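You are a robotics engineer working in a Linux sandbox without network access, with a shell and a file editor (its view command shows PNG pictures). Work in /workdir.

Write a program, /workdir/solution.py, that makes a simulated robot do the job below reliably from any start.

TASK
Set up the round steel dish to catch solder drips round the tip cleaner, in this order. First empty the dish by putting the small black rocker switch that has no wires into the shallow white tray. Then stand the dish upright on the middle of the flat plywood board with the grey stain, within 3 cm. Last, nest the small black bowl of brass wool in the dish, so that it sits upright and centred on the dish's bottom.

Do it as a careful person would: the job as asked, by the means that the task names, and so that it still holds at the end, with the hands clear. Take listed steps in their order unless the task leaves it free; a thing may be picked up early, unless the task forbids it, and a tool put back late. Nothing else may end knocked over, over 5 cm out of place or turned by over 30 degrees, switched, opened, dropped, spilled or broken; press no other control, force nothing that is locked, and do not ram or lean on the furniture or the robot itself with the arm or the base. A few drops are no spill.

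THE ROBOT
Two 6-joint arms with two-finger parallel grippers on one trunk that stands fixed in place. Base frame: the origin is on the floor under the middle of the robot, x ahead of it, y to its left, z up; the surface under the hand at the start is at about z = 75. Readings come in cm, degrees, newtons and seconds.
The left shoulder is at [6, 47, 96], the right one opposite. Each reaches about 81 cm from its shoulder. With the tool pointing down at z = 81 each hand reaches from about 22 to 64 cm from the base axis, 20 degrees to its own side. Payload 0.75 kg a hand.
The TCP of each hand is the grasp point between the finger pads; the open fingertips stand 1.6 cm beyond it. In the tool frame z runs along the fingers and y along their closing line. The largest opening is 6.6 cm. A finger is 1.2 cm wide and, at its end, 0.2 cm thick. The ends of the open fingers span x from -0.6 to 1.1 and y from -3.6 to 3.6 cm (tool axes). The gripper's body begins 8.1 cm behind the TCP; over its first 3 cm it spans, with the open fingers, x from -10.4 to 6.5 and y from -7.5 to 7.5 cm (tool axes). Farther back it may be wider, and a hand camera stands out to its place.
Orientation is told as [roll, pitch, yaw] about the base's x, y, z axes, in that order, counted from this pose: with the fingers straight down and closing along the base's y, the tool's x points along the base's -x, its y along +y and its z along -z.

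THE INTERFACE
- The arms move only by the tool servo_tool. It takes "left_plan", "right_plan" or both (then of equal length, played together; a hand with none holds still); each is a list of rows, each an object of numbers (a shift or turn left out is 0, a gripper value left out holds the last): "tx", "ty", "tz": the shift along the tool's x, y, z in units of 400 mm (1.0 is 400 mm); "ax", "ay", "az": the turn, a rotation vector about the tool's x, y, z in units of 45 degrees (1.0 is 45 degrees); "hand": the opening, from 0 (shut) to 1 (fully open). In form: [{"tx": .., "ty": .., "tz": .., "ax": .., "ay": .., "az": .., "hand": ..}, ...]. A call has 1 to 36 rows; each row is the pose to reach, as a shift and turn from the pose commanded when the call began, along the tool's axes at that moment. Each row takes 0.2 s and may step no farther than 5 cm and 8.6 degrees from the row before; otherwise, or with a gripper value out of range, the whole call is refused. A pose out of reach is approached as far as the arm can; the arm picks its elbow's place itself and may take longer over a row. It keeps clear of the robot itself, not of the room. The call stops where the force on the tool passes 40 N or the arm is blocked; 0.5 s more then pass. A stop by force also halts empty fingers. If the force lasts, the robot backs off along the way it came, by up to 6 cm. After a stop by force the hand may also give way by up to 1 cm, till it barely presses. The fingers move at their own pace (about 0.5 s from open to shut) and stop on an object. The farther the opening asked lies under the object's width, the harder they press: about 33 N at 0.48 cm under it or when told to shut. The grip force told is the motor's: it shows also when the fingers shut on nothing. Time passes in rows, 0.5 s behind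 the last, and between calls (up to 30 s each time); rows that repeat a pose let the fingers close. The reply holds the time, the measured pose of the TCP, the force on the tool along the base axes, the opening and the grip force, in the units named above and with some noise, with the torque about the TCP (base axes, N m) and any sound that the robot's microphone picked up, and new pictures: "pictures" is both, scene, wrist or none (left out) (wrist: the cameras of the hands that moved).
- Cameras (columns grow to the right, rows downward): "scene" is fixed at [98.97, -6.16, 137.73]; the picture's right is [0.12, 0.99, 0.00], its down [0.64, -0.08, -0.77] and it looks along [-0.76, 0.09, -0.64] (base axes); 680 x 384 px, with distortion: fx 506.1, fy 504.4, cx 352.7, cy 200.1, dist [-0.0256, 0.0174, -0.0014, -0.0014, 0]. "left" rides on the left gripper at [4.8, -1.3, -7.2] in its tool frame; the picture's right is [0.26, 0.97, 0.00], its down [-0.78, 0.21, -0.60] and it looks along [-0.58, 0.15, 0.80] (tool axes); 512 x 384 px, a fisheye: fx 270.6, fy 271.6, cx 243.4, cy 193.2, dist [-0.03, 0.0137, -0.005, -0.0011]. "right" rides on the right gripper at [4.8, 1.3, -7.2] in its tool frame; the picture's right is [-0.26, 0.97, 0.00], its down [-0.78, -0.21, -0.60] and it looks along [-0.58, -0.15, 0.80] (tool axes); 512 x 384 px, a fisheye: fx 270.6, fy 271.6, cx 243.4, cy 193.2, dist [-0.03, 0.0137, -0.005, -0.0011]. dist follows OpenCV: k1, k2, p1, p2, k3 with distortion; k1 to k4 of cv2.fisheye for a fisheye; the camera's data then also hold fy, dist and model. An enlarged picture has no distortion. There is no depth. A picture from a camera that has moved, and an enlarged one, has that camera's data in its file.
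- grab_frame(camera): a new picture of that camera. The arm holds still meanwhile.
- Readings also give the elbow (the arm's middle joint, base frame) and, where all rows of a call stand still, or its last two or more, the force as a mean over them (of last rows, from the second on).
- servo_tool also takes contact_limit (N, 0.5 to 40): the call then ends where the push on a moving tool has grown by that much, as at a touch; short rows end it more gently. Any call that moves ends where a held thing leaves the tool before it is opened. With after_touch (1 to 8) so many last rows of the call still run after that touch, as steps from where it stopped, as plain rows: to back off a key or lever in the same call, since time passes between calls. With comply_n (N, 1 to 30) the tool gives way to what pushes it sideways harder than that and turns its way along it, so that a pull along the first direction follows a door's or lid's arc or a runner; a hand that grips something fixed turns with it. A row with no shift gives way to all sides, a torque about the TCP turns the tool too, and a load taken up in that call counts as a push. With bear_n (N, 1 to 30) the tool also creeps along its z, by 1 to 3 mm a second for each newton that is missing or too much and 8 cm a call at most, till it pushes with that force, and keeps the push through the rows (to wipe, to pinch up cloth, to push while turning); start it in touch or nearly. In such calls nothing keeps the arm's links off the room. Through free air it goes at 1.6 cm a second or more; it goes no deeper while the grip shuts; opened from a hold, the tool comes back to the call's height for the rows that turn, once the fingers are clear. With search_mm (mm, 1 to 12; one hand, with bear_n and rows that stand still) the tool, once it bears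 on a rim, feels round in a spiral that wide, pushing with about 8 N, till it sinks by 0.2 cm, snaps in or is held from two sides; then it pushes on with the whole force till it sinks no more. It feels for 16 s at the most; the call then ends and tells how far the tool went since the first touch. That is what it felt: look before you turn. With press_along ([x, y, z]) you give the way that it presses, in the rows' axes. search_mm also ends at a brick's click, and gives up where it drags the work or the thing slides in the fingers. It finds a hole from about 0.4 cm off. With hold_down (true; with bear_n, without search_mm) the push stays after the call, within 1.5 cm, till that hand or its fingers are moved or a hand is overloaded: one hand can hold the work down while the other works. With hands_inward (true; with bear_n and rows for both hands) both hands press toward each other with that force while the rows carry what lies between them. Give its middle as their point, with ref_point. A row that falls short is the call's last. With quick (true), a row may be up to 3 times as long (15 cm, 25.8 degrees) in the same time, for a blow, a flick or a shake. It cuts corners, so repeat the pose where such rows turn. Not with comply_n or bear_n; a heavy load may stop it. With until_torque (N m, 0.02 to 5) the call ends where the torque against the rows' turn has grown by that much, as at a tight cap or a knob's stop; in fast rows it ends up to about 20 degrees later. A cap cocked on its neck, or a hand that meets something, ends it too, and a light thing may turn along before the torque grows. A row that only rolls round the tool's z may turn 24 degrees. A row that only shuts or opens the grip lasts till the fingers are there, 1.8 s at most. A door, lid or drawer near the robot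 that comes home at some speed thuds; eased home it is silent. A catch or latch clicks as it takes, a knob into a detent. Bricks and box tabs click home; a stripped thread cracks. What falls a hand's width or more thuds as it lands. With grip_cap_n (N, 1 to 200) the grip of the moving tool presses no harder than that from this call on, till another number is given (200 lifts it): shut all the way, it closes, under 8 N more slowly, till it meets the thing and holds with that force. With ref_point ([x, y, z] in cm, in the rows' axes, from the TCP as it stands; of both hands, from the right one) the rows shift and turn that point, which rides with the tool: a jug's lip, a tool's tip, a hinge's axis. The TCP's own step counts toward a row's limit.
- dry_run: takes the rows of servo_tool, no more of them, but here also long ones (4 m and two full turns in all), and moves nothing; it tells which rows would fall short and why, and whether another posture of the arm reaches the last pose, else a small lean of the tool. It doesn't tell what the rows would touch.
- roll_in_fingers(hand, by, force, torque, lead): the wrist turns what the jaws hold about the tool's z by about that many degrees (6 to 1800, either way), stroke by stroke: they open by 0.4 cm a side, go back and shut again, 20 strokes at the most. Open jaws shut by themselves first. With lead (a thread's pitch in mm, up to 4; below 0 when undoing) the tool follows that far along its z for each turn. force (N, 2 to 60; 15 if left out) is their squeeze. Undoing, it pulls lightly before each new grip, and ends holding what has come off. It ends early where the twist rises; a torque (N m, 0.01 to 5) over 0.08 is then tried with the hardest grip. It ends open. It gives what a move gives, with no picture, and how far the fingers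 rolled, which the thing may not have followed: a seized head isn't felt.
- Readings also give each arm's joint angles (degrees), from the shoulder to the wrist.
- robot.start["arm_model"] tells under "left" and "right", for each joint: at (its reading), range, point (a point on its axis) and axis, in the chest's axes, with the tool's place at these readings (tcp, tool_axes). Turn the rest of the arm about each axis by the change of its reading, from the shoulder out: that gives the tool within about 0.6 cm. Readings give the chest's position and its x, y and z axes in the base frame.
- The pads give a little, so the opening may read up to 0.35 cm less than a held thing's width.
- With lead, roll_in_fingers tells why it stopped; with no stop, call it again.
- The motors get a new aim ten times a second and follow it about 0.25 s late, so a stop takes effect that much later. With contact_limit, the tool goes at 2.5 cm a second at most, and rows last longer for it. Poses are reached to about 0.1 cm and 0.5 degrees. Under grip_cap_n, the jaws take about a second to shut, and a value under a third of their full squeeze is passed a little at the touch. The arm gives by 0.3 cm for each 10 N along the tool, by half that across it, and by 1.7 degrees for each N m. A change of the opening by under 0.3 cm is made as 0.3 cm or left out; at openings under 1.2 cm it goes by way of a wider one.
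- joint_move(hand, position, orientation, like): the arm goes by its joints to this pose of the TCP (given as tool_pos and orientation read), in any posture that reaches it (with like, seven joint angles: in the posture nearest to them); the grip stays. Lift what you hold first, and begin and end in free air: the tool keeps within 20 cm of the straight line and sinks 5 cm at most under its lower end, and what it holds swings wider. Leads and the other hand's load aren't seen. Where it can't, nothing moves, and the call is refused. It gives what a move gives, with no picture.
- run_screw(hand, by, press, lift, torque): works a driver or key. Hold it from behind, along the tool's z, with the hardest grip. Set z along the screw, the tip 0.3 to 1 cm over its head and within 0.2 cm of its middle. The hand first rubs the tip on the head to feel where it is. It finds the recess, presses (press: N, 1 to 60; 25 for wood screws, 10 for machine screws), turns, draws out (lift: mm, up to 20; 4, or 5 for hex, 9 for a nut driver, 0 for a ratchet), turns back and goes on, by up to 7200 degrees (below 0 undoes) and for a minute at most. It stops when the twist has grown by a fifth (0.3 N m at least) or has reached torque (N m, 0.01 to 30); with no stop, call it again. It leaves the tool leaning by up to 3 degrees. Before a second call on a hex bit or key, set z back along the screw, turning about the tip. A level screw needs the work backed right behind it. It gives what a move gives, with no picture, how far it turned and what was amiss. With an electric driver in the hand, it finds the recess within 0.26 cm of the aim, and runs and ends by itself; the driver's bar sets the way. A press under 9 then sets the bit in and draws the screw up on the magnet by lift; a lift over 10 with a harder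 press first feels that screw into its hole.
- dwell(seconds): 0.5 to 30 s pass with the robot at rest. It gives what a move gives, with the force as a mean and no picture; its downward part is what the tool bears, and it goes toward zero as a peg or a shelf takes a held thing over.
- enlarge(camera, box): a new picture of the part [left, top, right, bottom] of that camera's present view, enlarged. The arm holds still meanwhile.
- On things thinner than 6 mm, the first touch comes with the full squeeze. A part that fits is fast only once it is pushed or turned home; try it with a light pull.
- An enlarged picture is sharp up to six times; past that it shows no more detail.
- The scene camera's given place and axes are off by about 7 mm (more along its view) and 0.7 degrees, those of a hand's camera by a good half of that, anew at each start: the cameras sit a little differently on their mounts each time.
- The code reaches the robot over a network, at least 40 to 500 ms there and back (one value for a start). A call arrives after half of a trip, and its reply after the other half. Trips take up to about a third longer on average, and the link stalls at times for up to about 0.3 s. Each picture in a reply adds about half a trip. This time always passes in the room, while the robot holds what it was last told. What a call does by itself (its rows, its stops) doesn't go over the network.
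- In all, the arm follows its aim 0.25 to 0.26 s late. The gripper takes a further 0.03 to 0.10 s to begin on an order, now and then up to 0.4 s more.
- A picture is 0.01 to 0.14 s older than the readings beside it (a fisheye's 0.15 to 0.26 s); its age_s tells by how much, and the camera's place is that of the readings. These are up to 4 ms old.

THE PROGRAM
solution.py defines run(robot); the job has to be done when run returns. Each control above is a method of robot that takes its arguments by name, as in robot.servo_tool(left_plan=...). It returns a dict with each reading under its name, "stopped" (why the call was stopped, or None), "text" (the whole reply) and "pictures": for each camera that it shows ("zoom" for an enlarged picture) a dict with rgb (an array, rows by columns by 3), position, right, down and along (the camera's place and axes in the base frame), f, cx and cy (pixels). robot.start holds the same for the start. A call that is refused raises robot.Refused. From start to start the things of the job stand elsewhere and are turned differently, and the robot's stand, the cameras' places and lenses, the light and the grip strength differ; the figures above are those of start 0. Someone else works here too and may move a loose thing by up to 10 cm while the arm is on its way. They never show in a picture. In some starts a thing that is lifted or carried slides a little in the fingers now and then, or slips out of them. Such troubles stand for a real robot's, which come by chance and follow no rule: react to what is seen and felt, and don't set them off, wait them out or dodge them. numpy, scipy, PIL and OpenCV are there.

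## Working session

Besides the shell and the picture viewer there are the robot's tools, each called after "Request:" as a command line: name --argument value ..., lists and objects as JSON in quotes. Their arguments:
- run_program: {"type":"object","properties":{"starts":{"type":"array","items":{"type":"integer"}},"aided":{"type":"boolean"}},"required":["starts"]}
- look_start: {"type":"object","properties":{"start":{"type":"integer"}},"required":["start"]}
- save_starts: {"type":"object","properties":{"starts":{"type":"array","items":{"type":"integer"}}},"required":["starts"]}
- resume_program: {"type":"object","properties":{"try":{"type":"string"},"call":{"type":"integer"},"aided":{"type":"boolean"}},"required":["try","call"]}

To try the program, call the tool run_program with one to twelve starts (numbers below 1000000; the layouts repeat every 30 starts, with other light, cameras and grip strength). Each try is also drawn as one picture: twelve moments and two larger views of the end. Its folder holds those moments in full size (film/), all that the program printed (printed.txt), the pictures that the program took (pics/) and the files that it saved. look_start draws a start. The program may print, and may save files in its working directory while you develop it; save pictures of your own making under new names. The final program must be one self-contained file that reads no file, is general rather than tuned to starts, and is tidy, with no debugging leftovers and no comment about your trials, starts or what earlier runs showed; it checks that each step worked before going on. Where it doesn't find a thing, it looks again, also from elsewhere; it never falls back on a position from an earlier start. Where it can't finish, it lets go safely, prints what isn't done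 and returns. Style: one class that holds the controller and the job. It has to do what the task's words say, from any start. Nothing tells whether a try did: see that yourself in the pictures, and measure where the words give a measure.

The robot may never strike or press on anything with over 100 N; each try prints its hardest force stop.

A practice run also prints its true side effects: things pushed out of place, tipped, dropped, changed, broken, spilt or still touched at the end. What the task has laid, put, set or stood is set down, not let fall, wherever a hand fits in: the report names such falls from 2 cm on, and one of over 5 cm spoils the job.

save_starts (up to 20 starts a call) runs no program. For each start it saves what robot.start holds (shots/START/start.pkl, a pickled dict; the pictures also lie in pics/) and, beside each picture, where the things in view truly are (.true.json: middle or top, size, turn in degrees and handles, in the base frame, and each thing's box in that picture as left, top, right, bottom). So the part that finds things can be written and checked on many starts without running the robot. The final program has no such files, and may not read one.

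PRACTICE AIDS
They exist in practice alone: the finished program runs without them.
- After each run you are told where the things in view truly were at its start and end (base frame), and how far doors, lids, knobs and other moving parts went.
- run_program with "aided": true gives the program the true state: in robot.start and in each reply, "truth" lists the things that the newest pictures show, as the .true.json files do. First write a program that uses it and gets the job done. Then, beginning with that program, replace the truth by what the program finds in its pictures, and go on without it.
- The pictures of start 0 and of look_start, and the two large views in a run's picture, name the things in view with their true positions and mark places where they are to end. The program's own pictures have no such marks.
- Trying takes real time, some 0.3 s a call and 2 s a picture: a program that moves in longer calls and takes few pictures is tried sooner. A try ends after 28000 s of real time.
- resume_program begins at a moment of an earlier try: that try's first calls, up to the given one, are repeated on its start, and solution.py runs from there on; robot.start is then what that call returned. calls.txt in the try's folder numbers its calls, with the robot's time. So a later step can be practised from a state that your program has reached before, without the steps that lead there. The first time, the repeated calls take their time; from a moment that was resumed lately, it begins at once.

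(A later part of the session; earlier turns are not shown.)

Request:
run_program --starts '[2,3,4,5,6,7]' --aided true

```text
start 2: the program ran to its end; ended at 218 s after 144 calls; force stops 0; side effects: none; picture: runs/013_start2/film.png
truly, at the start (base frame, cm): spare rocker switch middle [53.0, 10.0, 76.5], turned -90.0 degrees; sleeve tray top [36.0, 22.1, 75.4], turned 108.0 degrees; steel dish middle [53.0, 10.0, 77.0], turned -90.0 degrees; plywood offcut middle [33.2, -4.5, 75.9], turned 120.0 degrees; brass wool tip cleaner middle [51.9, -7.1, 76.4], turned -174.0 degrees; sleeve tray middle [36.0, 22.1, 75.8], turned 108.0 degrees; spare switch rocker middle [53.0, 10.0, 77.6], turned to -8.0 degrees (shut -8.0, open 8.0); wooden stick middle [31.0, 41.0, 75.2], turned -76.0 degrees; sponge middle [66.0, -9.0, 76.6]; wax tin middle [66.0, 2.0, 76.0], turned -90.0 degrees
truly, at the end (base frame, cm): spare rocker switch middle [35.9, 22.1, 76.5], turned -90.0 degrees; sleeve tray top [36.0, 22.1, 75.4], turned 108.0 degrees; steel dish middle [33.6, -4.8, 78.8], turned -104.0 degrees; plywood offcut middle [33.2, -4.5, 75.9], turned 120.0 degrees; brass wool tip cleaner middle [33.6, -4.8, 78.6], turned -173.0 degrees; spare switch rocker middle [35.9, 22.1, 77.6], turned to -8.0 degrees (shut -8.0, open 8.0); sleeve tray middle [36.0, 22.1, 75.8], turned 108.0 degrees; wooden stick middle [31.0, 41.0, 75.2], turned -76.0 degrees; pliers handle middle [36.8, 54.0, 75.5], turned to 41.0 degrees (shut 0.0, open 44.0); hinged desk lid middle [45.0, -48.0, 72.9], turned to -0.0 degrees (shut 0.0, open 80.0); flat-nose pliers middle [37.4, 60.1, 75.6], turned -90.0 degrees; soldering iron rest middle [55.0, 48.0, 77.7],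 turned -86.0 degrees
truly, parts that move: spare switch rocker turns from -8 (shut) to 8 (open) degrees: -8 at the start, -8 to -8 on the way, -8 at the end; pliers handle turns from 0 (shut) to 44 (open) degrees: 41 at the start, 41 to 41 on the way, 41 at the end; hinged desk lid turns from 0 (shut) to 80 (open) degrees: -0 at the start, -0 to -0 on the way, -0 at the end; wired switch rocker turns from -8 (shut) to 8 (open) degrees: -8 at the start, -8 to -8 on the way, -8 at the end; lid stay tube turns from -5 (shut) to 60 (open) degrees: -0.1 at the start, -0.1 to -0.1 on the way, -0.1 at the end
[124|40] hold bowl 1.00/0.72 slid [-0.02  0.08 -0.02  0.22 -0.11 -0.05] tilt 0.4 off [0.07 0.14 0.23] true tilt 0
  [124|40] see right dish None 0.00/0.00
  [125|41] see scene dish None 0.00/0.00
  [126|41] carry True [33.68 -4.03 80.29] err [ 0.34 -0.03  5.21  0.26 -0.85 -0.3 ] q [57. 31. 88. -1. 49. -6.] F [9.4, 13.2, -7.8] w 6.08
  [127|42] hold bowl 1.00/0.72 slid [ 0.04 -0.02 -0.06  1.45 -0.02 -0.31] tilt 2.2 off [0.05 0.11 0.25] true tilt 1
  [127|42] see right dish True 0.80/0.39 [33.56 -4.33 76.91] tilt 0 off [0.06 0.17 0.16] true tilt 0
  [128|42] trim True 1 err [-0.05  0.04 -0.02 -0.77 -1.32 12.15] q [57. 30. 88. -0. 50. -7.] F [10.4, 15.4, -7.1] w 6.08
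  [129|42] move right [33.7  -4.23 80.95] lean 12 err [-0.15 -0.05  0.07 -0.45  0.18 -0.  ] q [58. 35. 90. -2. 44.  7.] F [-0.5, -0.3, 4.0] w 6.08
  [134|42] touch True 0.77(4) 0.52(5) 0.20(8) 0.15(9) 0.03(11) -0.24(11) err [ 0.03 -0.01 -0.24  0.21  0.5  -0.29] q [58. 36. 90. -1. 42.  6.] F [-7.8, -11.0, 10.8] w 6.08
  [135|42] grip right 6.6 200 -> 6.5 0.1
  [136|42] move right [33.   -5.41 86.  ] lean 12 err [-0.06 -0.3  -0.77 -0.25  0.34 -0.04] q [57. 28. 92. -1. 48.  6.] F [10.2, 15.4, -6.1] w 6.6
  [137|42] grip right 6.6 200 -> 6.6 0.1
   ## truth dish [33.5, -4.5, 78.8] -> [33.6, -4.8, 78.8] tilt 0
   ## truth bowl [33.9, -4.3, 83.7] -> [33.6, -4.8, 78.6] tilt 0
  [138|43] see right board True 0.72/0.57 [33.37 -4.33 75.01] tilt 0 off [0.17 0.17 0.01] true tilt 0
  [138|43] see right dish True 1.00/0.81 [33.67 -4.66 76.85] tilt 0 off [0.07 0.14 0.1 ] true tilt 0
  [138|43] see right bowl True 0.99/1.00 [33.68 -4.67 77.41] tilt 0 off [0.08 0.13 0.21] true tilt 0
  [138|43] DONE bowl [ 0.   -0.01  0.56]
  [139|43] move right [ 26. -30. 102.] lean 0 err [-0.14 -0.14  0.06  0.18 -0.38  0.38] q [ 41. -18. 117.  -2.  81.  -3.] F [8.9, 9.0, 2.6] w 6.6
  [140|44] see scene board True 1.00/1.00 [33.33 -4.38 75.01] tilt 0 off [0.13 0.12 0.01] true tilt 0
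  [141|45] see scene tray True 0.98/1.00 [36.07 22.28 75.02] tilt 0 off [0.07 0.18 0.02] true tilt 0
  [142|46] see scene dish True 0.78/1.00 [33.78 -4.86 76.85] tilt 0 off [ 0.18 -0.06  0.1 ] true tilt 0
  [143|47] see scene bowl True 0.94/1.00 [33.83 -4.8  77.41] tilt 0 off [0.23 0.   0.21] true tilt 0
  [144|48] see scene switch True 0.97/1.00 [35.95 22.33 75.41] tilt 0 off [0.05 0.23 0.06] true tilt 0
switch to tray: done
dish to board: done
bowl to dish: done
TRUE dish-board 0.50 bowl-dish 0.00 switch-tray 0.10 tilts [0, 0, 0] calls 144 pics 49

start 3: the program ran to its end; ended at 195 s after 127 calls; force stops 0; side effects: none; picture: runs/013_start3/film.png
truly, at the start (base frame, cm): spare rocker switch middle [53.0, 0.0, 76.5], turned -90.0 degrees; sleeve tray top [34.9, 10.5, 75.4], turned -98.0 degrees; steel dish middle [53.0, 0.0, 77.0], turned -90.0 degrees; plywood offcut middle [35.2, -15.1, 75.9], turned -94.0 degrees; brass wool tip cleaner middle [54.3, -13.6, 76.4], turned -38.0 degrees; sleeve tray middle [34.9, 10.5, 75.8], turned -98.0 degrees; spare switch rocker middle [53.0, 0.0, 77.6], turned to -8.0 degrees (shut -8.0, open 8.0); wooden stick middle [31.0, 31.0, 75.2], turned -76.0 degrees; tape measure middle [66.0, 3.0, 78.3], turned -80.0 degrees; wax tin middle [66.0, -8.0, 76.0], turned -90.0 degrees; pliers handle middle [36.8, 44.0, 75.5], turned to 41.0 degrees (shut 0.0, open 44.0); soldering iron rest middle [55.0, 37.9, 77.7], turned -86.0 degrees
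truly, at the end (base frame, cm): spare rocker switch middle [34.7, 10.0, 76.5], turned -78.0 degrees; sleeve tray top [34.9, 10.5, 75.4], turned -98.0 degrees; steel dish middle [35.4, -15.0, 78.8], turned 175.0 degrees; plywood offcut middle [35.2, -15.1, 75.9], turned -94.0 degrees; brass wool tip cleaner middle [35.7, -14.9, 78.6], turned -22.0 degrees; wooden stick middle [31.0, 31.0, 75.2], turned -76.0 degrees; pliers handle middle [36.8, 44.0, 75.5], turned to 41.0 degrees (shut 0.0, open 44.0); spare switch rocker middle [34.7, 10.0, 77.6], turned to -8.0 degrees (shut -8.0, open 8.0); sleeve tray middle [34.9, 10.5, 75.8], turned -98.0 degrees; flat-nose pliers middle [37.4, 50.1, 75.6], turned -90.0 degrees; wired switch rocker middle [24.2, 57.1, 76.5], turned to -8.0 degrees (shut -8.0, open 8.0); wired rocker switch middle [24.8, 57.8, 75.9], turned -36.0 degrees; soldering iron rest middle [55.0, 37.9, 77.7], turned -86.0 degrees; hinged desk lid middle [45.0, -58.0, 72.9], turned to -0.0 degrees (shut 0.0, open 80.0)
truly, parts that move: spare switch rocker turns from -8 (shut) to 8 (open) degrees: -8 at the start, -8 to -8 on the way, -8 at the end; pliers handle turns from 0 (shut) to 44 (open) degrees: 41 at the start, 41 to 41 on the way, 41 at the end; wired switch rocker turns from -8 (shut) to 8 (open) degrees: -8 at the start, -8 to -8 on the way, -8 at the end; hinged desk lid turns from 0 (shut) to 80 (open) degrees: -0 at the start, -0 to -0 on the way, -0 at the end; lid stay tube turns from -5 (shut) to 60 (open) degrees: -0.1 at the start, -0.1 to -0.1 on the way, -0.1 at the end
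0.44 -0.25  0.56 -0.08] q [36. 56. 50. -2. 68. -1.] F [11.1, 8.0, -9.2] w 6.05
  [112|36] carry True [ 53.94 -13.54  78.08] err [ 0.02 -0.05  2.08 -0.25  0.06  0.09] q [36. 56. 50. -3. 68. -1.] F [5.0, 3.6, -10.0] w 6.05
  [113|37] hold bowl 0.80/0.71 slid [ 0.05 -0.02 -0.04  0.53  0.38 -0.03] tilt 0.9 off [-0.61 -0.14  0.22] true tilt 0
  [113|37] see right dish None 0.00/0.00
  [114|38] see scene dish None 0.62/0.47 0.19/1.00 0.31/1.00
   !! [115] stopped stopped in row 24 (right hand): the held thing left the tool; the commanded pose is now the measured one
  [116|38] grip right 6.6 200 -> 6.55 0.1
  [117|38] grip right 6.6 200 -> 6.55 0.0
  [117|38] carry False [ 34.71 -14.69  80.23] err [ 0.81  0.05  5.08  0.2  -0.38 -0.51] q [ 49.  22. 101.  -2.  49.  -4.] F [3.6, 4.9, 1.4] w 6.55
   ## truth dish [35.1, -15.1, 78.8] -> [35.4, -15.0, 78.8] tilt 0
   ## truth bowl [54.3, -13.6, 78.5] -> [35.7, -14.9, 78.6] tilt 0
  [118|39] see scene dish True 0.98/0.65 [ 35.22 -14.97  77.  ] tilt 0 off [-0.18  0.03  0.25] true tilt 0
  [119|40] see scene bowl True 0.98/0.79 [ 35.43 -14.91  77.39] tilt 0 off [-0.27 -0.01  0.19] true tilt 0
  [119|40] PLAN bowl right lean 8 strain 0.1 gap 0.35 0.9s
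  [120|40] move right [ 34.07 -14.84  90.3 ] lean 8 err [-0.08 -0.25 -0.53 -0.58  0.23 -0.04] q [ 53.  16. 101. -10.  56.  51.] F [2.2, 1.2, -9.8] w 6.55
  [121|41] see right board None 0.59/0.73 0.49/0.73 0.49/0.73
  [121|41] see right dish True 1.00/0.97 [ 34.86 -14.87  77.  ] tilt 0 off [-0.54  0.13  0.25] true tilt 0
  [121|41] see right bowl True 0.99/1.00 [ 35.25 -14.8   77.4 ] tilt 0 off [-0.45  0.1   0.2 ] true tilt 0
  [121|41] DONE bowl [0.39 0.07 0.4 ]
  [122|41] move right [ 26. -30. 102.] lean 0 err [ 0.1   0.3   0.46  0.9  -0.4   0.03] q [ 42. -18. 116.  -2.  79.  -4.] F [9.4, 10.7, 1.2] w 6.55
  [123|42] see scene board True 0.89/1.00 [ 34.71 -15.28  74.99] tilt 0 off [-0.49 -0.18 -0.01] true tilt 0
  [124|43] see scene tray True 0.73/1.00 [34.34 10.25 75.01] tilt 0 off [-0.56 -0.25  0.01] true tilt 0
  [125|44] see scene dish True 0.83/1.00 [ 35.22 -14.98  77.  ] tilt 0 off [-0.18  0.02  0.25] true tilt 0
  [126|45] see scene bowl True 0.99/1.00 [ 35.47 -14.92  77.4 ] tilt 0 off [-0.23 -0.02  0.2 ] true tilt 0
  [127|46] see scene switch True 0.97/1.00 [34.21  9.8  75.41] tilt 0 off [-0.49 -0.2   0.06] true tilt 0
switch to tray: done
dish to board: done
bowl to dish: done
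TRUE dish-board 0.22 bowl-dish 0.32 switch-tray 0.54 tilts [0, 0, 0] calls 127 pics 47

start 4: the program ran to its end; ended at 228 s after 140 calls; force stops 0; side effects: none; picture: runs/013_start4/film.png
truly, at the start (base frame, cm): spare rocker switch middle [53.0, 10.0, 76.5], turned -90.0 degrees; sleeve tray top [38.0, 24.8, 75.4], turned -75.0 degrees; steel dish middle [53.0, 10.0, 77.0], turned -90.0 degrees; plywood offcut middle [32.7, -4.1, 75.9], turned -89.0 degrees; brass wool tip cleaner middle [53.7, -2.1, 76.4], turned -58.0 degrees; sleeve tray middle [38.0, 24.8, 75.8], turned -75.0 degrees; spare switch rocker middle [53.0, 10.0, 77.6], turned to -8.0 degrees (shut -8.0, open 8.0); wooden stick middle [31.0, 41.0, 75.2], turned -76.0 degrees
truly, at the end (base frame, cm): spare rocker switch middle [37.7, 24.7, 76.5], turned -90.0 degrees; sleeve tray top [38.0, 24.8, 75.4], turned -75.0 degrees; steel dish middle [32.6, -4.0, 78.8], turned -103.0 degrees; plywood offcut middle [32.7, -4.1, 75.9], turned -89.0 degrees; brass wool tip cleaner middle [32.7, -3.9, 78.6], turned -43.0 degrees; spare switch rocker middle [37.8, 24.7, 77.6], turned to -8.0 degrees (shut -8.0, open 8.0); wooden stick middle [31.0, 41.0, 75.2], turned -76.0 degrees; sleeve tray middle [38.0, 24.8, 75.8], turned -75.0 degrees; pliers handle middle [36.8, 54.0, 75.5], turned to 41.0 degrees (shut 0.0, open 44.0); hinged desk lid middle [45.0, -48.0, 72.9], turned to -0.0 degrees (shut 0.0, open 80.0); flat-nose pliers middle [37.4, 60.1, 75.6], turned -90.0 degrees; soldering iron rest middle [55.0, 48.0, 77.7], turned -86.0 degrees
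truly, parts that move: spare switch rocker turns from -8 (shut) to 8 (open) degrees: -8 at the start, -8 to -8 on the way, -8 at the end; pliers handle turns from 0 (shut) to 44 (open) degrees: 41 at the start, 41 to 41 on the way, 41 at the end; hinged desk lid turns from 0 (shut) to 80 (open) degrees: -0 at the start, -0 to -0 on the way, -0 at the end; wired switch rocker turns from -8 (shut) to 8 (open) degrees: -8 at the start, -8 to -8 on the way, -8 at the end; lid stay tube turns from -5 (shut) to 60 (open) degrees: -0.1 at the start, -0.1 to -0.1 on the way, -0.1 at the end
e dish True 0.41/0.96 0.48/0.96 0.68/0.96 [33.18 -3.91 77.43] tilt 1 off [0.55 0.2  0.68] true tilt 0
  [118|39] carry True [32.67 -4.1  80.23] err [ 0.23  0.11  4.96  0.03 -0.85 -0.14] q [ 57.  25. 101.   3.  30.  -5.] F [11.8, 15.4, -4.8] w 5.98
  [119|40] hold bowl 0.98/0.71 slid [ 0.01 -0.04 -0.08  0.2   0.36 -0.1 ] tilt 0.9 off [-0.01 -0.35  0.26] true tilt 1
  [119|40] see right dish True 1.00/0.44 [32.63 -4.26 76.9 ] tilt 0 off [ 0.03 -0.16  0.15] true tilt 0
  [123|40] trim True 4 err [ 0.02  0.09 -0.22 -0.62 -0.42  0.08] q [ 57.  25. 101.   4.  30.  -5.] F [5.8, 8.0, -6.3] w 5.98
  [124|40] move right [32.67 -4.22 81.24] lean 25 err [ 0.17  0.26  0.51  0.33 -0.59 -0.08] q [ 57.  28. 103.   5.  24.  -6.] F [2.0, 3.5, 5.6] w 5.98
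  [129|40] touch True 1.21(6) 0.76(5) 0.26(4) 0.14(7) 0.13(10) 0.09(11) err [ 0.11  0.12  0.09  0.45 -0.08  0.3 ] q [ 56.  30. 103.   7.  22.  -8.] F [-8.0, -10.4, 11.3] w 5.98
  [130|40] grip right 6.6 200 -> 6.6 0.0
  [131|40] move right [31.47 -6.31 86.  ] lean 26 err [-0.06 -0.16 -1.02 -1.05  0.17 -0.13] q [ 56.  21. 108.   6.  27.  -8.] F [8.8, 12.4, -6.6] w 6.6
  [132|40] grip right 6.6 200 -> 6.6 0.1
   ## truth bowl [32.9, -3.7, 83.1] -> [32.7, -3.9, 78.6] tilt 0
  [133|41] see right board None 0.61/0.64 0.61/0.64 0.61/0.64
  [133|41] see right dish True 0.95/0.81 [32.62 -4.26 76.84] tilt 0 off [ 0.02 -0.26  0.09] true tilt 0
  [133|41] see right bowl True 0.96/1.00 [32.73 -4.16 77.37] tilt 0 off [ 0.03 -0.26  0.17] true tilt 0
  [133|41] DONE bowl [0.1  0.1  0.53]
  [134|41] move right [31.17 -6.88 86.  ] lean 25 err [-0.07  0.04  0.02  0.08 -0.09 -0.25] q [ 56.  19. 109.   6.  28.  -7.] F [9.3, 13.1, -5.5] w 6.6
  [135|41] move right [ 26. -30. 102.] lean 0 err [-0.37 -0.31 -0.25  0.1   0.49  0.34] q [ 39. -18. 117.   4.  82.  -4.] F [0.6, 1.9, -8.5] w 6.6
  [136|42] see scene board True 0.89/1.00 [32.74 -4.27 75.  ] tilt 0 off [ 0.04 -0.17 -0.  ] true tilt 0
  [137|43] see scene tray True 1.00/1.00 [38.11 24.55 75.02] tilt 0 off [ 0.11 -0.25  0.02] true tilt 0
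  [138|44] see scene dish True 0.75/1.00 [32.8  -4.05 76.85] tilt 0 off [ 0.2  -0.05  0.1 ] true tilt 0
  [139|45] see scene bowl True 0.94/1.00 [32.87 -3.94 77.37] tilt 0 off [ 0.17 -0.04  0.17] true tilt 0
  [140|46] see scene switch True 1.00/1.00 [37.83 24.5  75.41] tilt 0 off [ 0.13 -0.2   0.06] true tilt 0
switch to tray: done
dish to board: done
bowl to dish: done
TRUE dish-board 0.14 bowl-dish 0.14 switch-tray 0.32 tilts [0, 0, 0] calls 140 pics 47

start 5: the program ran to its end; ended at 243 s after 146 calls; force stops 0; side effects: none; picture: runs/013_start5/film.png
truly, at the start (base frame, cm): spare rocker switch middle [53.0, 0.0, 76.5], turned -90.0 degrees; sleeve tray top [37.1, 11.7, 75.4], turned -143.0 degrees; steel dish middle [53.0, 0.0, 77.0], turned -90.0 degrees; plywood offcut middle [33.4, -8.0, 75.9], turned -6.0 degrees; brass wool tip cleaner middle [51.1, -21.5, 76.4], turned 179.0 degrees; sleeve tray middle [37.1, 11.7, 75.8], turned -143.0 degrees; wooden stick middle [31.0, 31.0, 75.2], turned -76.0 degrees; spare switch rocker middle [53.0, 0.0, 77.6], turned to -8.0 degrees (shut -8.0, open 8.0); pliers handle middle [36.8, 44.0, 75.5], turned to 41.0 degrees (shut 0.0, open 44.0); tape measure middle [66.0, 3.0, 78.3], turned -80.0 degrees; soldering iron rest middle [55.0, 38.0, 77.7], turned -86.0 degrees
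truly, at the end (base frame, cm): spare rocker switch middle [36.9, 11.5, 76.5], turned -78.0 degrees; sleeve tray top [37.1, 11.7, 75.4], turned -143.0 degrees; steel dish middle [33.6, -8.2, 78.8], turned -146.0 degrees; plywood offcut middle [33.4, -8.0, 75.9], turned -6.0 degrees; brass wool tip cleaner middle [33.5, -8.0, 78.6], turned -152.0 degrees; wooden stick middle [31.0, 31.0, 75.2], turned -76.0 degrees; pliers handle middle [36.8, 44.0, 75.5], turned to 41.0 degrees (shut 0.0, open 44.0); spare switch rocker middle [36.9, 11.5, 77.6], turned to -8.0 degrees (shut -8.0, open 8.0); sleeve tray middle [37.1, 11.7, 75.8], turned -143.0 degrees; flat-nose pliers middle [37.4, 50.1, 75.6], turned -90.0 degrees; wired switch rocker middle [24.2, 57.1, 76.5], turned to -8.0 degrees (shut -8.0, open 8.0); wired rocker switch middle [24.8, 57.8, 75.9], turned -36.0 degrees; soldering iron rest middle [55.0, 38.0, 77.7], turned -86.0 degrees; hinged desk lid middle [45.0, -58.0, 72.9], turned to -0.0 degrees (shut 0.0, open 80.0)
truly, parts that move: spare switch rocker turns from -8 (shut) to 8 (open) degrees: -8 at the start, -8 to -8 on the way, -8 at the end; pliers handle turns from 0 (shut) to 44 (open) degrees: 41 at the start, 41 to 41 on the way, 41 at the end; wired switch rocker turns from -8 (shut) to 8 (open) degrees: -8 at the start, -8 to -8 on the way, -8 at the end; hinged desk lid turns from 0 (shut) to 80 (open) degrees: -0 at the start, -0 to -0 on the way, -0 at the end
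 slid [-0.09 -0.08 -0.02  0.36 -0.83 -0.  ] tilt 0.7 off [-0.58  0.22  0.14] true tilt 0
  [123|39] see right dish None 0.00/0.00
  [124|40] see scene dish True 0.94/1.00 [33.32 -7.96 77.09] tilt 0 off [-0.18  0.14  0.34] true tilt 0
  [125|40] carry True [32.94 -7.78 80.32] err [ 0.   -0.26  4.62 -0.46  0.04 -0.11] q [56. 32. 84. -2. 64. -5.] F [-10.1, -14.7, 0.6] w 6.05
  [126|41] hold bowl 1.00/0.72 slid [ 0.07 -0.05 -0.07  1.73  0.83  0.04] tilt 2.3 off [-0.68  0.1   0.19] true tilt 1
  [126|41] see right dish True 0.97/0.53 [32.82 -7.99 76.8 ] tilt 0 off [-0.67  0.11  0.05] true tilt 0
  [130|41] trim True 4 err [ 0.01 -0.04 -0.09 -1.76 -1.33 -0.24] q [56. 33. 84. -2. 63. -5.] F [-5.6, -9.9, 1.8] w 6.05
  [131|41] move right [32.97 -7.78 80.66] lean 2 err [ 0.19  0.25  0.36  0.9  -0.37 -0.28] q [55. 36. 86.  1. 56. -7.] F [-0.4, -1.6, 3.7] w 6.05
  [136|41] touch True 1.06(4) 0.68(2) 0.28(5) 0.27(8) 0.07(11) -0.24(10) err [-0.01  0.14 -0.24  0.49 -0.28 -0.02] q [55. 37. 87.  1. 54. -7.] F [-8.4, -6.1, 10.3] w 6.05
  [137|41] grip right 6.6 200 -> 6.59 0.1
  [138|41] move right [33.13 -7.85 86.  ] lean 2 err [-0.13 -0.7  -0.7  -1.02  0.82 -0.4 ] q [54. 31. 86.  1. 63. -7.] F [2.0, 4.0, -6.8] w 6.59
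  [139|41] grip right 6.6 200 -> 6.59 0.1
   ## truth bowl [33.5, -8.4, 83.4] -> [33.5, -8.0, 78.6] tilt 0
  [140|42] see right board True 0.82/0.61 [32.77 -7.87 75.01] tilt 0 off [-0.63  0.13  0.01] true tilt 0
  [140|42] see right dish True 1.00/0.82 [32.88 -8.02 76.82] tilt 0 off [-0.71  0.18  0.07] true tilt 0
  [140|42] see right bowl True 0.96/1.00 [32.85 -7.91 77.25] tilt 0 off [-0.65  0.09  0.05] true tilt 0
  [140|42] DONE bowl [-0.04  0.11  0.43]
  [141|42] move right [ 26. -30. 102.] lean 0 err [ 0.06  0.11 -0.04  0.61 -0.19  0.26] q [ 41. -17. 116.  -1.  80.  -1.] F [8.3, 7.3, 0.8] w 6.59
  [142|43] see scene board True 1.00/1.00 [32.79 -7.9  75.  ] tilt 0 off [-0.61  0.1   0.  ] true tilt 0
  [143|44] see scene tray True 0.95/1.00 [36.22 11.77 75.01] tilt 0 off [-0.88  0.07  0.01] true tilt 0
  [144|45] see scene dish True 1.00/1.00 [33.13 -8.   76.83] tilt 0 off [-0.47  0.2   0.08] true tilt 0
  [145|46] see scene bowl True 0.92/1.00 [32.99 -7.92 77.25] tilt 0 off [-0.51  0.08  0.05] true tilt 0
  [146|47] see scene switch True 0.93/1.00 [36.02 11.6  75.4 ] tilt 0 off [-0.88  0.1   0.05] true tilt 0
switch to tray: done
dish to board: done
bowl to dish: done
TRUE dish-board 0.28 bowl-dish 0.22 switch-tray 0.28 tilts [0, 0, 0] calls 146 pics 48

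start 6: the program ran to its end; ended at 208 s after 129 calls; force stops 0; side effects: none; picture: runs/013_start6/film.png
truly, at the start (base frame, cm): spare rocker switch middle [53.0, 0.0, 76.5], turned -90.0 degrees; sleeve tray top [36.3, 8.2, 75.4], turned -9.0 degrees; steel dish middle [53.0, 0.0, 77.0], turned -90.0 degrees; plywood offcut middle [34.0, -11.5, 75.9], turned -108.0 degrees; brass wool tip cleaner middle [54.8, -21.6, 76.4], turned -160.0 degrees; sleeve tray middle [36.3, 8.2, 75.8], turned -9.0 degrees; spare switch rocker middle [53.0, 0.0, 77.6], turned to -8.0 degrees (shut -8.0, open 8.0); wooden stick middle [31.0, 31.0, 75.2], turned -76.0 degrees; tape measure middle [66.0, 3.0, 78.3], turned -80.0 degrees; pliers handle middle [36.8, 44.0, 75.5], turned to 41.0 degrees (shut 0.0, open 44.0); soldering iron rest middle [55.0, 37.9, 77.7], turned -86.0 degrees; wax tin middle [66.0, -8.0, 76.0], turned -90.0 degrees
truly, at the end (base frame, cm): spare rocker switch middle [37.7, 7.7, 76.4], turned -79.0 degrees; sleeve tray top [36.7, 7.9, 75.4], turned -9.0 degrees; steel dish middle [34.1, -11.6, 78.8], turned -81.0 degrees; plywood offcut middle [34.0, -11.5, 75.9], turned -108.0 degrees; brass wool tip cleaner middle [34.2, -11.5, 78.6], turned -132.0 degrees; wooden stick middle [31.0, 31.0, 75.2], turned -76.0 degrees; pliers handle middle [36.8, 44.0, 75.5], turned to 41.0 degrees (shut 0.0, open 44.0); flat-nose pliers middle [37.4, 50.1, 75.6], turned -90.0 degrees; spare switch rocker middle [38.8, 7.9, 76.6], turned to -8.0 degrees (shut -8.0, open 8.0); sleeve tray middle [36.7, 7.9, 75.8], turned -9.0 degrees; wired rocker switch middle [24.8, 57.8, 75.9], turned -36.0 degrees; soldering iron rest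 middle [55.0, 37.9, 77.7], turned -86.0 degrees; hinged desk lid middle [45.0, -58.0, 72.9], turned to -0.0 degrees (shut 0.0, open 80.0)
truly, parts that move: spare switch rocker turns from -8 (shut) to 8 (open) degrees: -8 at the start, -8 to -8 on the way, -8 at the end; pliers handle turns from 0 (shut) to 44 (open) degrees: 41 at the start, 41 to 41 on the way, 41 at the end; wired switch rocker turns from -8 (shut) to 8 (open) degrees: -8 at the start, -8 to -8 on the way, -8 at the end; hinged desk lid turns from 0 (shut) to 80 (open) degrees: -0 at the start, -0 to -0 on the way, -0 at the end
39] hold bowl 0.87/0.75 slid [-0.22 -0.1  -0.01  0.1  -1.65  0.02] tilt 1.6 off [-0.   -0.23  0.26] true tilt 0
  [108|39] see right dish None 0.00/0.00
  [109|40] see scene dish None 0.31/0.12
  [110|40] carry True [ 34.33 -11.47  80.14] err [ 0.18 -0.05  4.92 -0.18 -0.06 -0.14] q [53. 29. 89. -4. 62.  4.] F [12.9, 15.9, -5.1] w 5.97
  [111|41] hold bowl 0.94/0.75 slid [ 0.05 -0.03 -0.05  0.87  0.78  0.02] tilt 1.4 off [ 0.12 -0.03  0.26] true tilt 1
  [111|41] see right dish True 0.94/0.39 [ 34.31 -11.51  76.89] tilt 0 off [ 0.11 -0.01  0.14] true tilt 0
  [112|41] trim True 1 err [-0.05 -0.01  0.01 -1.42  0.02  0.07] q [53. 29. 89. -4. 62.  4.] F [2.3, 3.2, -7.6] w 5.97
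  [113|41] move right [ 34.41 -11.43  80.79] lean 1 err [ 0.07  0.17  0.13  0.15  0.19 -0.07] q [53. 33. 92. -3. 55.  2.] F [3.0, 3.7, 4.1] w 5.97
  [119|41] touch True 0.83(4) 0.43(4) 0.24(8) 0.17(12) -0.01(13) -0.03(14) -0.10(14) err [ 0.04  0.1  -0.1   0.21 -0.21  0.22] q [53. 34. 92. -3. 54.  2.] F [-3.6, -4.2, 14.4] w 5.95
  [120|41] grip right 6.6 200 -> 6.53 0.0
  [121|41] move right [ 34.39 -11.47  86.  ] lean 2 err [-0.36 -0.31 -0.7  -0.88  0.56  0.19] q [53. 29. 90. -3. 63.  3.] F [-1.3, -2.1, -9.0] w 6.6
  [122|41] grip right 6.6 200 -> 6.6 0.1
   ## truth bowl [34.3, -11.6, 83.4] -> [34.2, -11.5, 78.6] tilt 0
  [123|42] see right board True 0.88/0.57 [ 34.16 -11.52  75.02] tilt 0 off [ 0.16 -0.02  0.02] true tilt 0
  [123|42] see right dish True 0.97/0.81 [ 34.21 -11.63  76.87] tilt 0 off [ 0.11 -0.03  0.12] true tilt 0
  [123|42] see right bowl True 1.00/1.00 [ 34.33 -11.57  77.41] tilt 0 off [ 0.13 -0.07  0.21] true tilt 0
  [123|42] DONE bowl [0.12 0.07 0.54]
  [124|42] move right [ 26. -30. 102.] lean 0 err [ 0.16  0.28  0.31  0.65 -0.17  0.14] q [ 42. -17. 115.  -4.  81.   0.] F [9.6, 10.3, 2.6] w 6.6
  [125|43] see scene board True 0.88/1.00 [ 34.22 -11.61  75.02] tilt 0 off [ 0.22 -0.11  0.02] true tilt 0
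  [126|44] see scene tray True 0.86/1.00 [36.77  7.92 75.  ] tilt 0 off [ 0.07  0.02 -0.  ] true tilt 0
  [127|45] see scene dish True 1.00/1.00 [ 34.45 -11.8   76.87] tilt 0 off [ 0.35 -0.2   0.12] true tilt 0
  [128|46] see scene bowl True 0.92/1.00 [ 34.6  -11.73  77.41] tilt 0 off [ 0.4  -0.23  0.21] true tilt 0
  [129|47] see scene switch True 0.62/1.00 [37.07  7.46 76.34] tilt 86 off [ 0.49 -0.03  0.01] true tilt 82
switch to tray: done
dish to board: done
bowl to dish: done
TRUE dish-board 0.14 bowl-dish 0.14 switch-tray 1.02 tilts [0, 0, 82] calls 129 pics 48

start 7: the program ran to its end; ended at 244 s after 142 calls; force stops 0; side effects: none; picture: runs/013_start7/film.png
truly, at the start (base frame, cm): spare rocker switch middle [53.0, 5.0, 76.5], turned -90.0 degrees; sleeve tray top [37.0, 17.9, 75.4], turned 117.0 degrees; steel dish middle [53.0, 5.0, 77.0], turned -90.0 degrees; plywood offcut middle [32.6, -11.3, 75.9], turned 0.0 degrees; brass wool tip cleaner middle [54.0, -12.4, 76.4], turned -28.0 degrees; sleeve tray middle [37.0, 17.9, 75.8], turned 117.0 degrees; spare switch rocker middle [53.0, 5.0, 77.6], turned to -8.0 degrees (shut -8.0, open 8.0); wooden stick middle [31.0, 36.0, 75.2], turned -76.0 degrees; tape measure middle [66.0, 8.0, 78.3], turned -80.0 degrees; soldering iron rest middle [55.0, 42.9, 77.7], turned -86.0 degrees; pliers handle middle [36.8, 49.0, 75.5], turned to 41.0 degrees (shut 0.0, open 44.0); light bar middle [65.5, 34.5, 75.5], turned -90.0 degrees; wax tin middle [66.0, -3.0, 76.0], turned -90.0 degrees
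truly, at the end (base frame, cm): spare rocker switch middle [36.9, 18.1, 76.5], turned -104.0 degrees; sleeve tray top [37.0, 17.9, 75.4], turned 117.0 degrees; steel dish middle [32.2, -11.2, 78.8], turned -111.0 degrees; plywood offcut middle [32.6, -11.3, 75.9], turned 0.0 degrees; brass wool tip cleaner middle [32.6, -11.0, 78.6], turned 4.0 degrees; wooden stick middle [31.0, 36.0, 75.2], turned -76.0 degrees; spare switch rocker middle [36.9, 18.1, 77.6], turned to -8.0 degrees (shut -8.0, open 8.0); sleeve tray middle [37.0, 17.9, 75.8], turned 117.0 degrees; pliers handle middle [36.8, 49.0, 75.5], turned to 41.0 degrees (shut 0.0, open 44.0); flat-nose pliers middle [37.4, 55.1, 75.6], turned -90.0 degrees; soldering iron rest middle [55.0, 42.9, 77.7], turned -86.0 degrees; wired rocker switch middle [24.8, 62.8, 75.9], turned -36.0 degrees; hinged desk lid middle [45.0, -53.0, 72.9], turned to -0.0 degrees (shut 0.0, open 80.0)
truly, parts that move: spare switch rocker turns from -8 (shut) to 8 (open) degrees: -8 at the start, -8 to -8 on the way, -8 at the end; pliers handle turns from 0 (shut) to 44 (open) degrees: 41 at the start, 41 to 41 on the way, 41 at the end; wired switch rocker turns from -8 (shut) to 8 (open) degrees: -8 at the start, -8 to -8 on the way, -8 at the end; hinged desk lid turns from 0 (shut) to 80 (open) degrees: -0 at the start, -0 to -0 on the way, -0 at the end; lid stay tube turns from -5 (shut) to 60 (open) degrees: -0.1 at the start, -0.1 to -0.1 on the way, -0.1 at the end
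 [0.04 0.08 0.1 ] true tilt 0
  [122|40] move right [ 32.76 -11.19  85.68] lean 8 err [-0.2  -0.26 -0.28 -0.46  0.25  0.3 ] q [ 54.  22. 101.  -4.  50.   9.] F [1.6, 0.5, -10.3] w 6.08
  [123|40] carry True [ 32.6  -10.95  80.45] err [-0.03  0.33  5.39  0.39  0.12  0.08] q [ 55.  18. 108.  -4.  36. -15.] F [10.3, 14.0, -5.4] w 6.08
  [124|41] hold bowl 0.77/0.74 slid [ 0.08 -0.08 -0.08  0.82  1.11 -0.35] tilt 1.0 off [-0.27 -0.06 -0.2 ] true tilt 10
  [124|41] see right dish True 0.94/0.39 [ 32.46 -11.1   76.78] tilt 0 off [0.06 0.1  0.03] true tilt 0
  [125|41] trim True 1 err [ 0.01 -0.   -0.12 -1.38 -0.73  0.23] q [ 55.  18. 109.  -4.  36. -14.] F [9.2, 12.6, -6.1] w 6.08
  [126|41] move right [ 32.62 -10.88  81.02] lean 18 err [ 0.02  0.04  0.34 -0.19 -0.18 -0.17] q [ 54.  23. 111.  -3.  28. -15.] F [1.4, 2.1, 6.1] w 6.08
  [132|41] touch True 1.04(6) 0.72(5) 0.35(4) 0.11(8) -0.01(9) -0.03(10) -0.07(8) err [ 0.11  0.18 -0.07 -0.12 -0.24 -0.11] q [ 54.  25. 111.  -3.  26. -15.] F [-7.0, -10.8, 8.2] w 6.08
  [133|41] grip right 6.6 200 -> 6.61 0.0
  [134|41] move right [ 31.62 -12.24  86.  ] lean 18 err [-0.22  0.08 -0.4  -0.04  0.06  0.44] q [ 55.  16. 114.  -2.  34. -16.] F [8.7, 12.8, -5.8] w 6.61
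  [135|41] grip right 6.6 200 -> 6.61 0.0
   ## truth bowl [32.7, -10.8, 84.3] -> [32.6, -11.0, 78.6] tilt 0
  [136|42] see right board True 0.76/0.61 [ 32.77 -11.12  75.  ] tilt 0 off [0.17 0.18 0.  ] true tilt 0
  [136|42] see right dish True 0.98/0.85 [ 32.32 -11.03  76.79] tilt 0 off [0.12 0.17 0.04] true tilt 0
  [136|42] see right bowl True 0.97/1.00 [ 32.73 -10.91  77.3 ] tilt 0 off [0.13 0.09 0.1 ] true tilt 0
  [136|42] DONE bowl [0.4  0.13 0.51]
  [137|42] move right [ 26. -30. 102.] lean 0 err [-0.3  -0.22 -0.13  0.14  0.18  0.11] q [ 41. -18. 117.  -2.  82.   2.] F [0.7, 1.8, -9.1] w 6.61
  [138|43] see scene board True 1.00/1.00 [ 32.78 -11.29  75.  ] tilt 0 off [ 0.18  0.01 -0.  ] true tilt 0
  [139|44] see scene tray True 0.75/1.00 [37.09 17.92 75.01] tilt 0 off [0.09 0.02 0.01] true tilt 0
  [140|45] see scene dish True 0.93/1.00 [ 32.51 -11.13  76.8 ] tilt 0 off [0.31 0.07 0.05] true tilt 0
  [141|46] see scene bowl True 0.96/1.00 [ 32.89 -11.03  77.3 ] tilt 0 off [ 0.29 -0.03  0.1 ] true tilt 0
  [142|47] see scene switch True 0.96/1.00 [36.97 18.15 75.4 ] tilt 0 off [0.07 0.05 0.05] true tilt 0
switch to tray: done
dish to board: done
bowl to dish: done
TRUE dish-board 0.41 bowl-dish 0.45 switch-tray 0.22 tilts [0, 0, 0] calls 142 pics 48
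```

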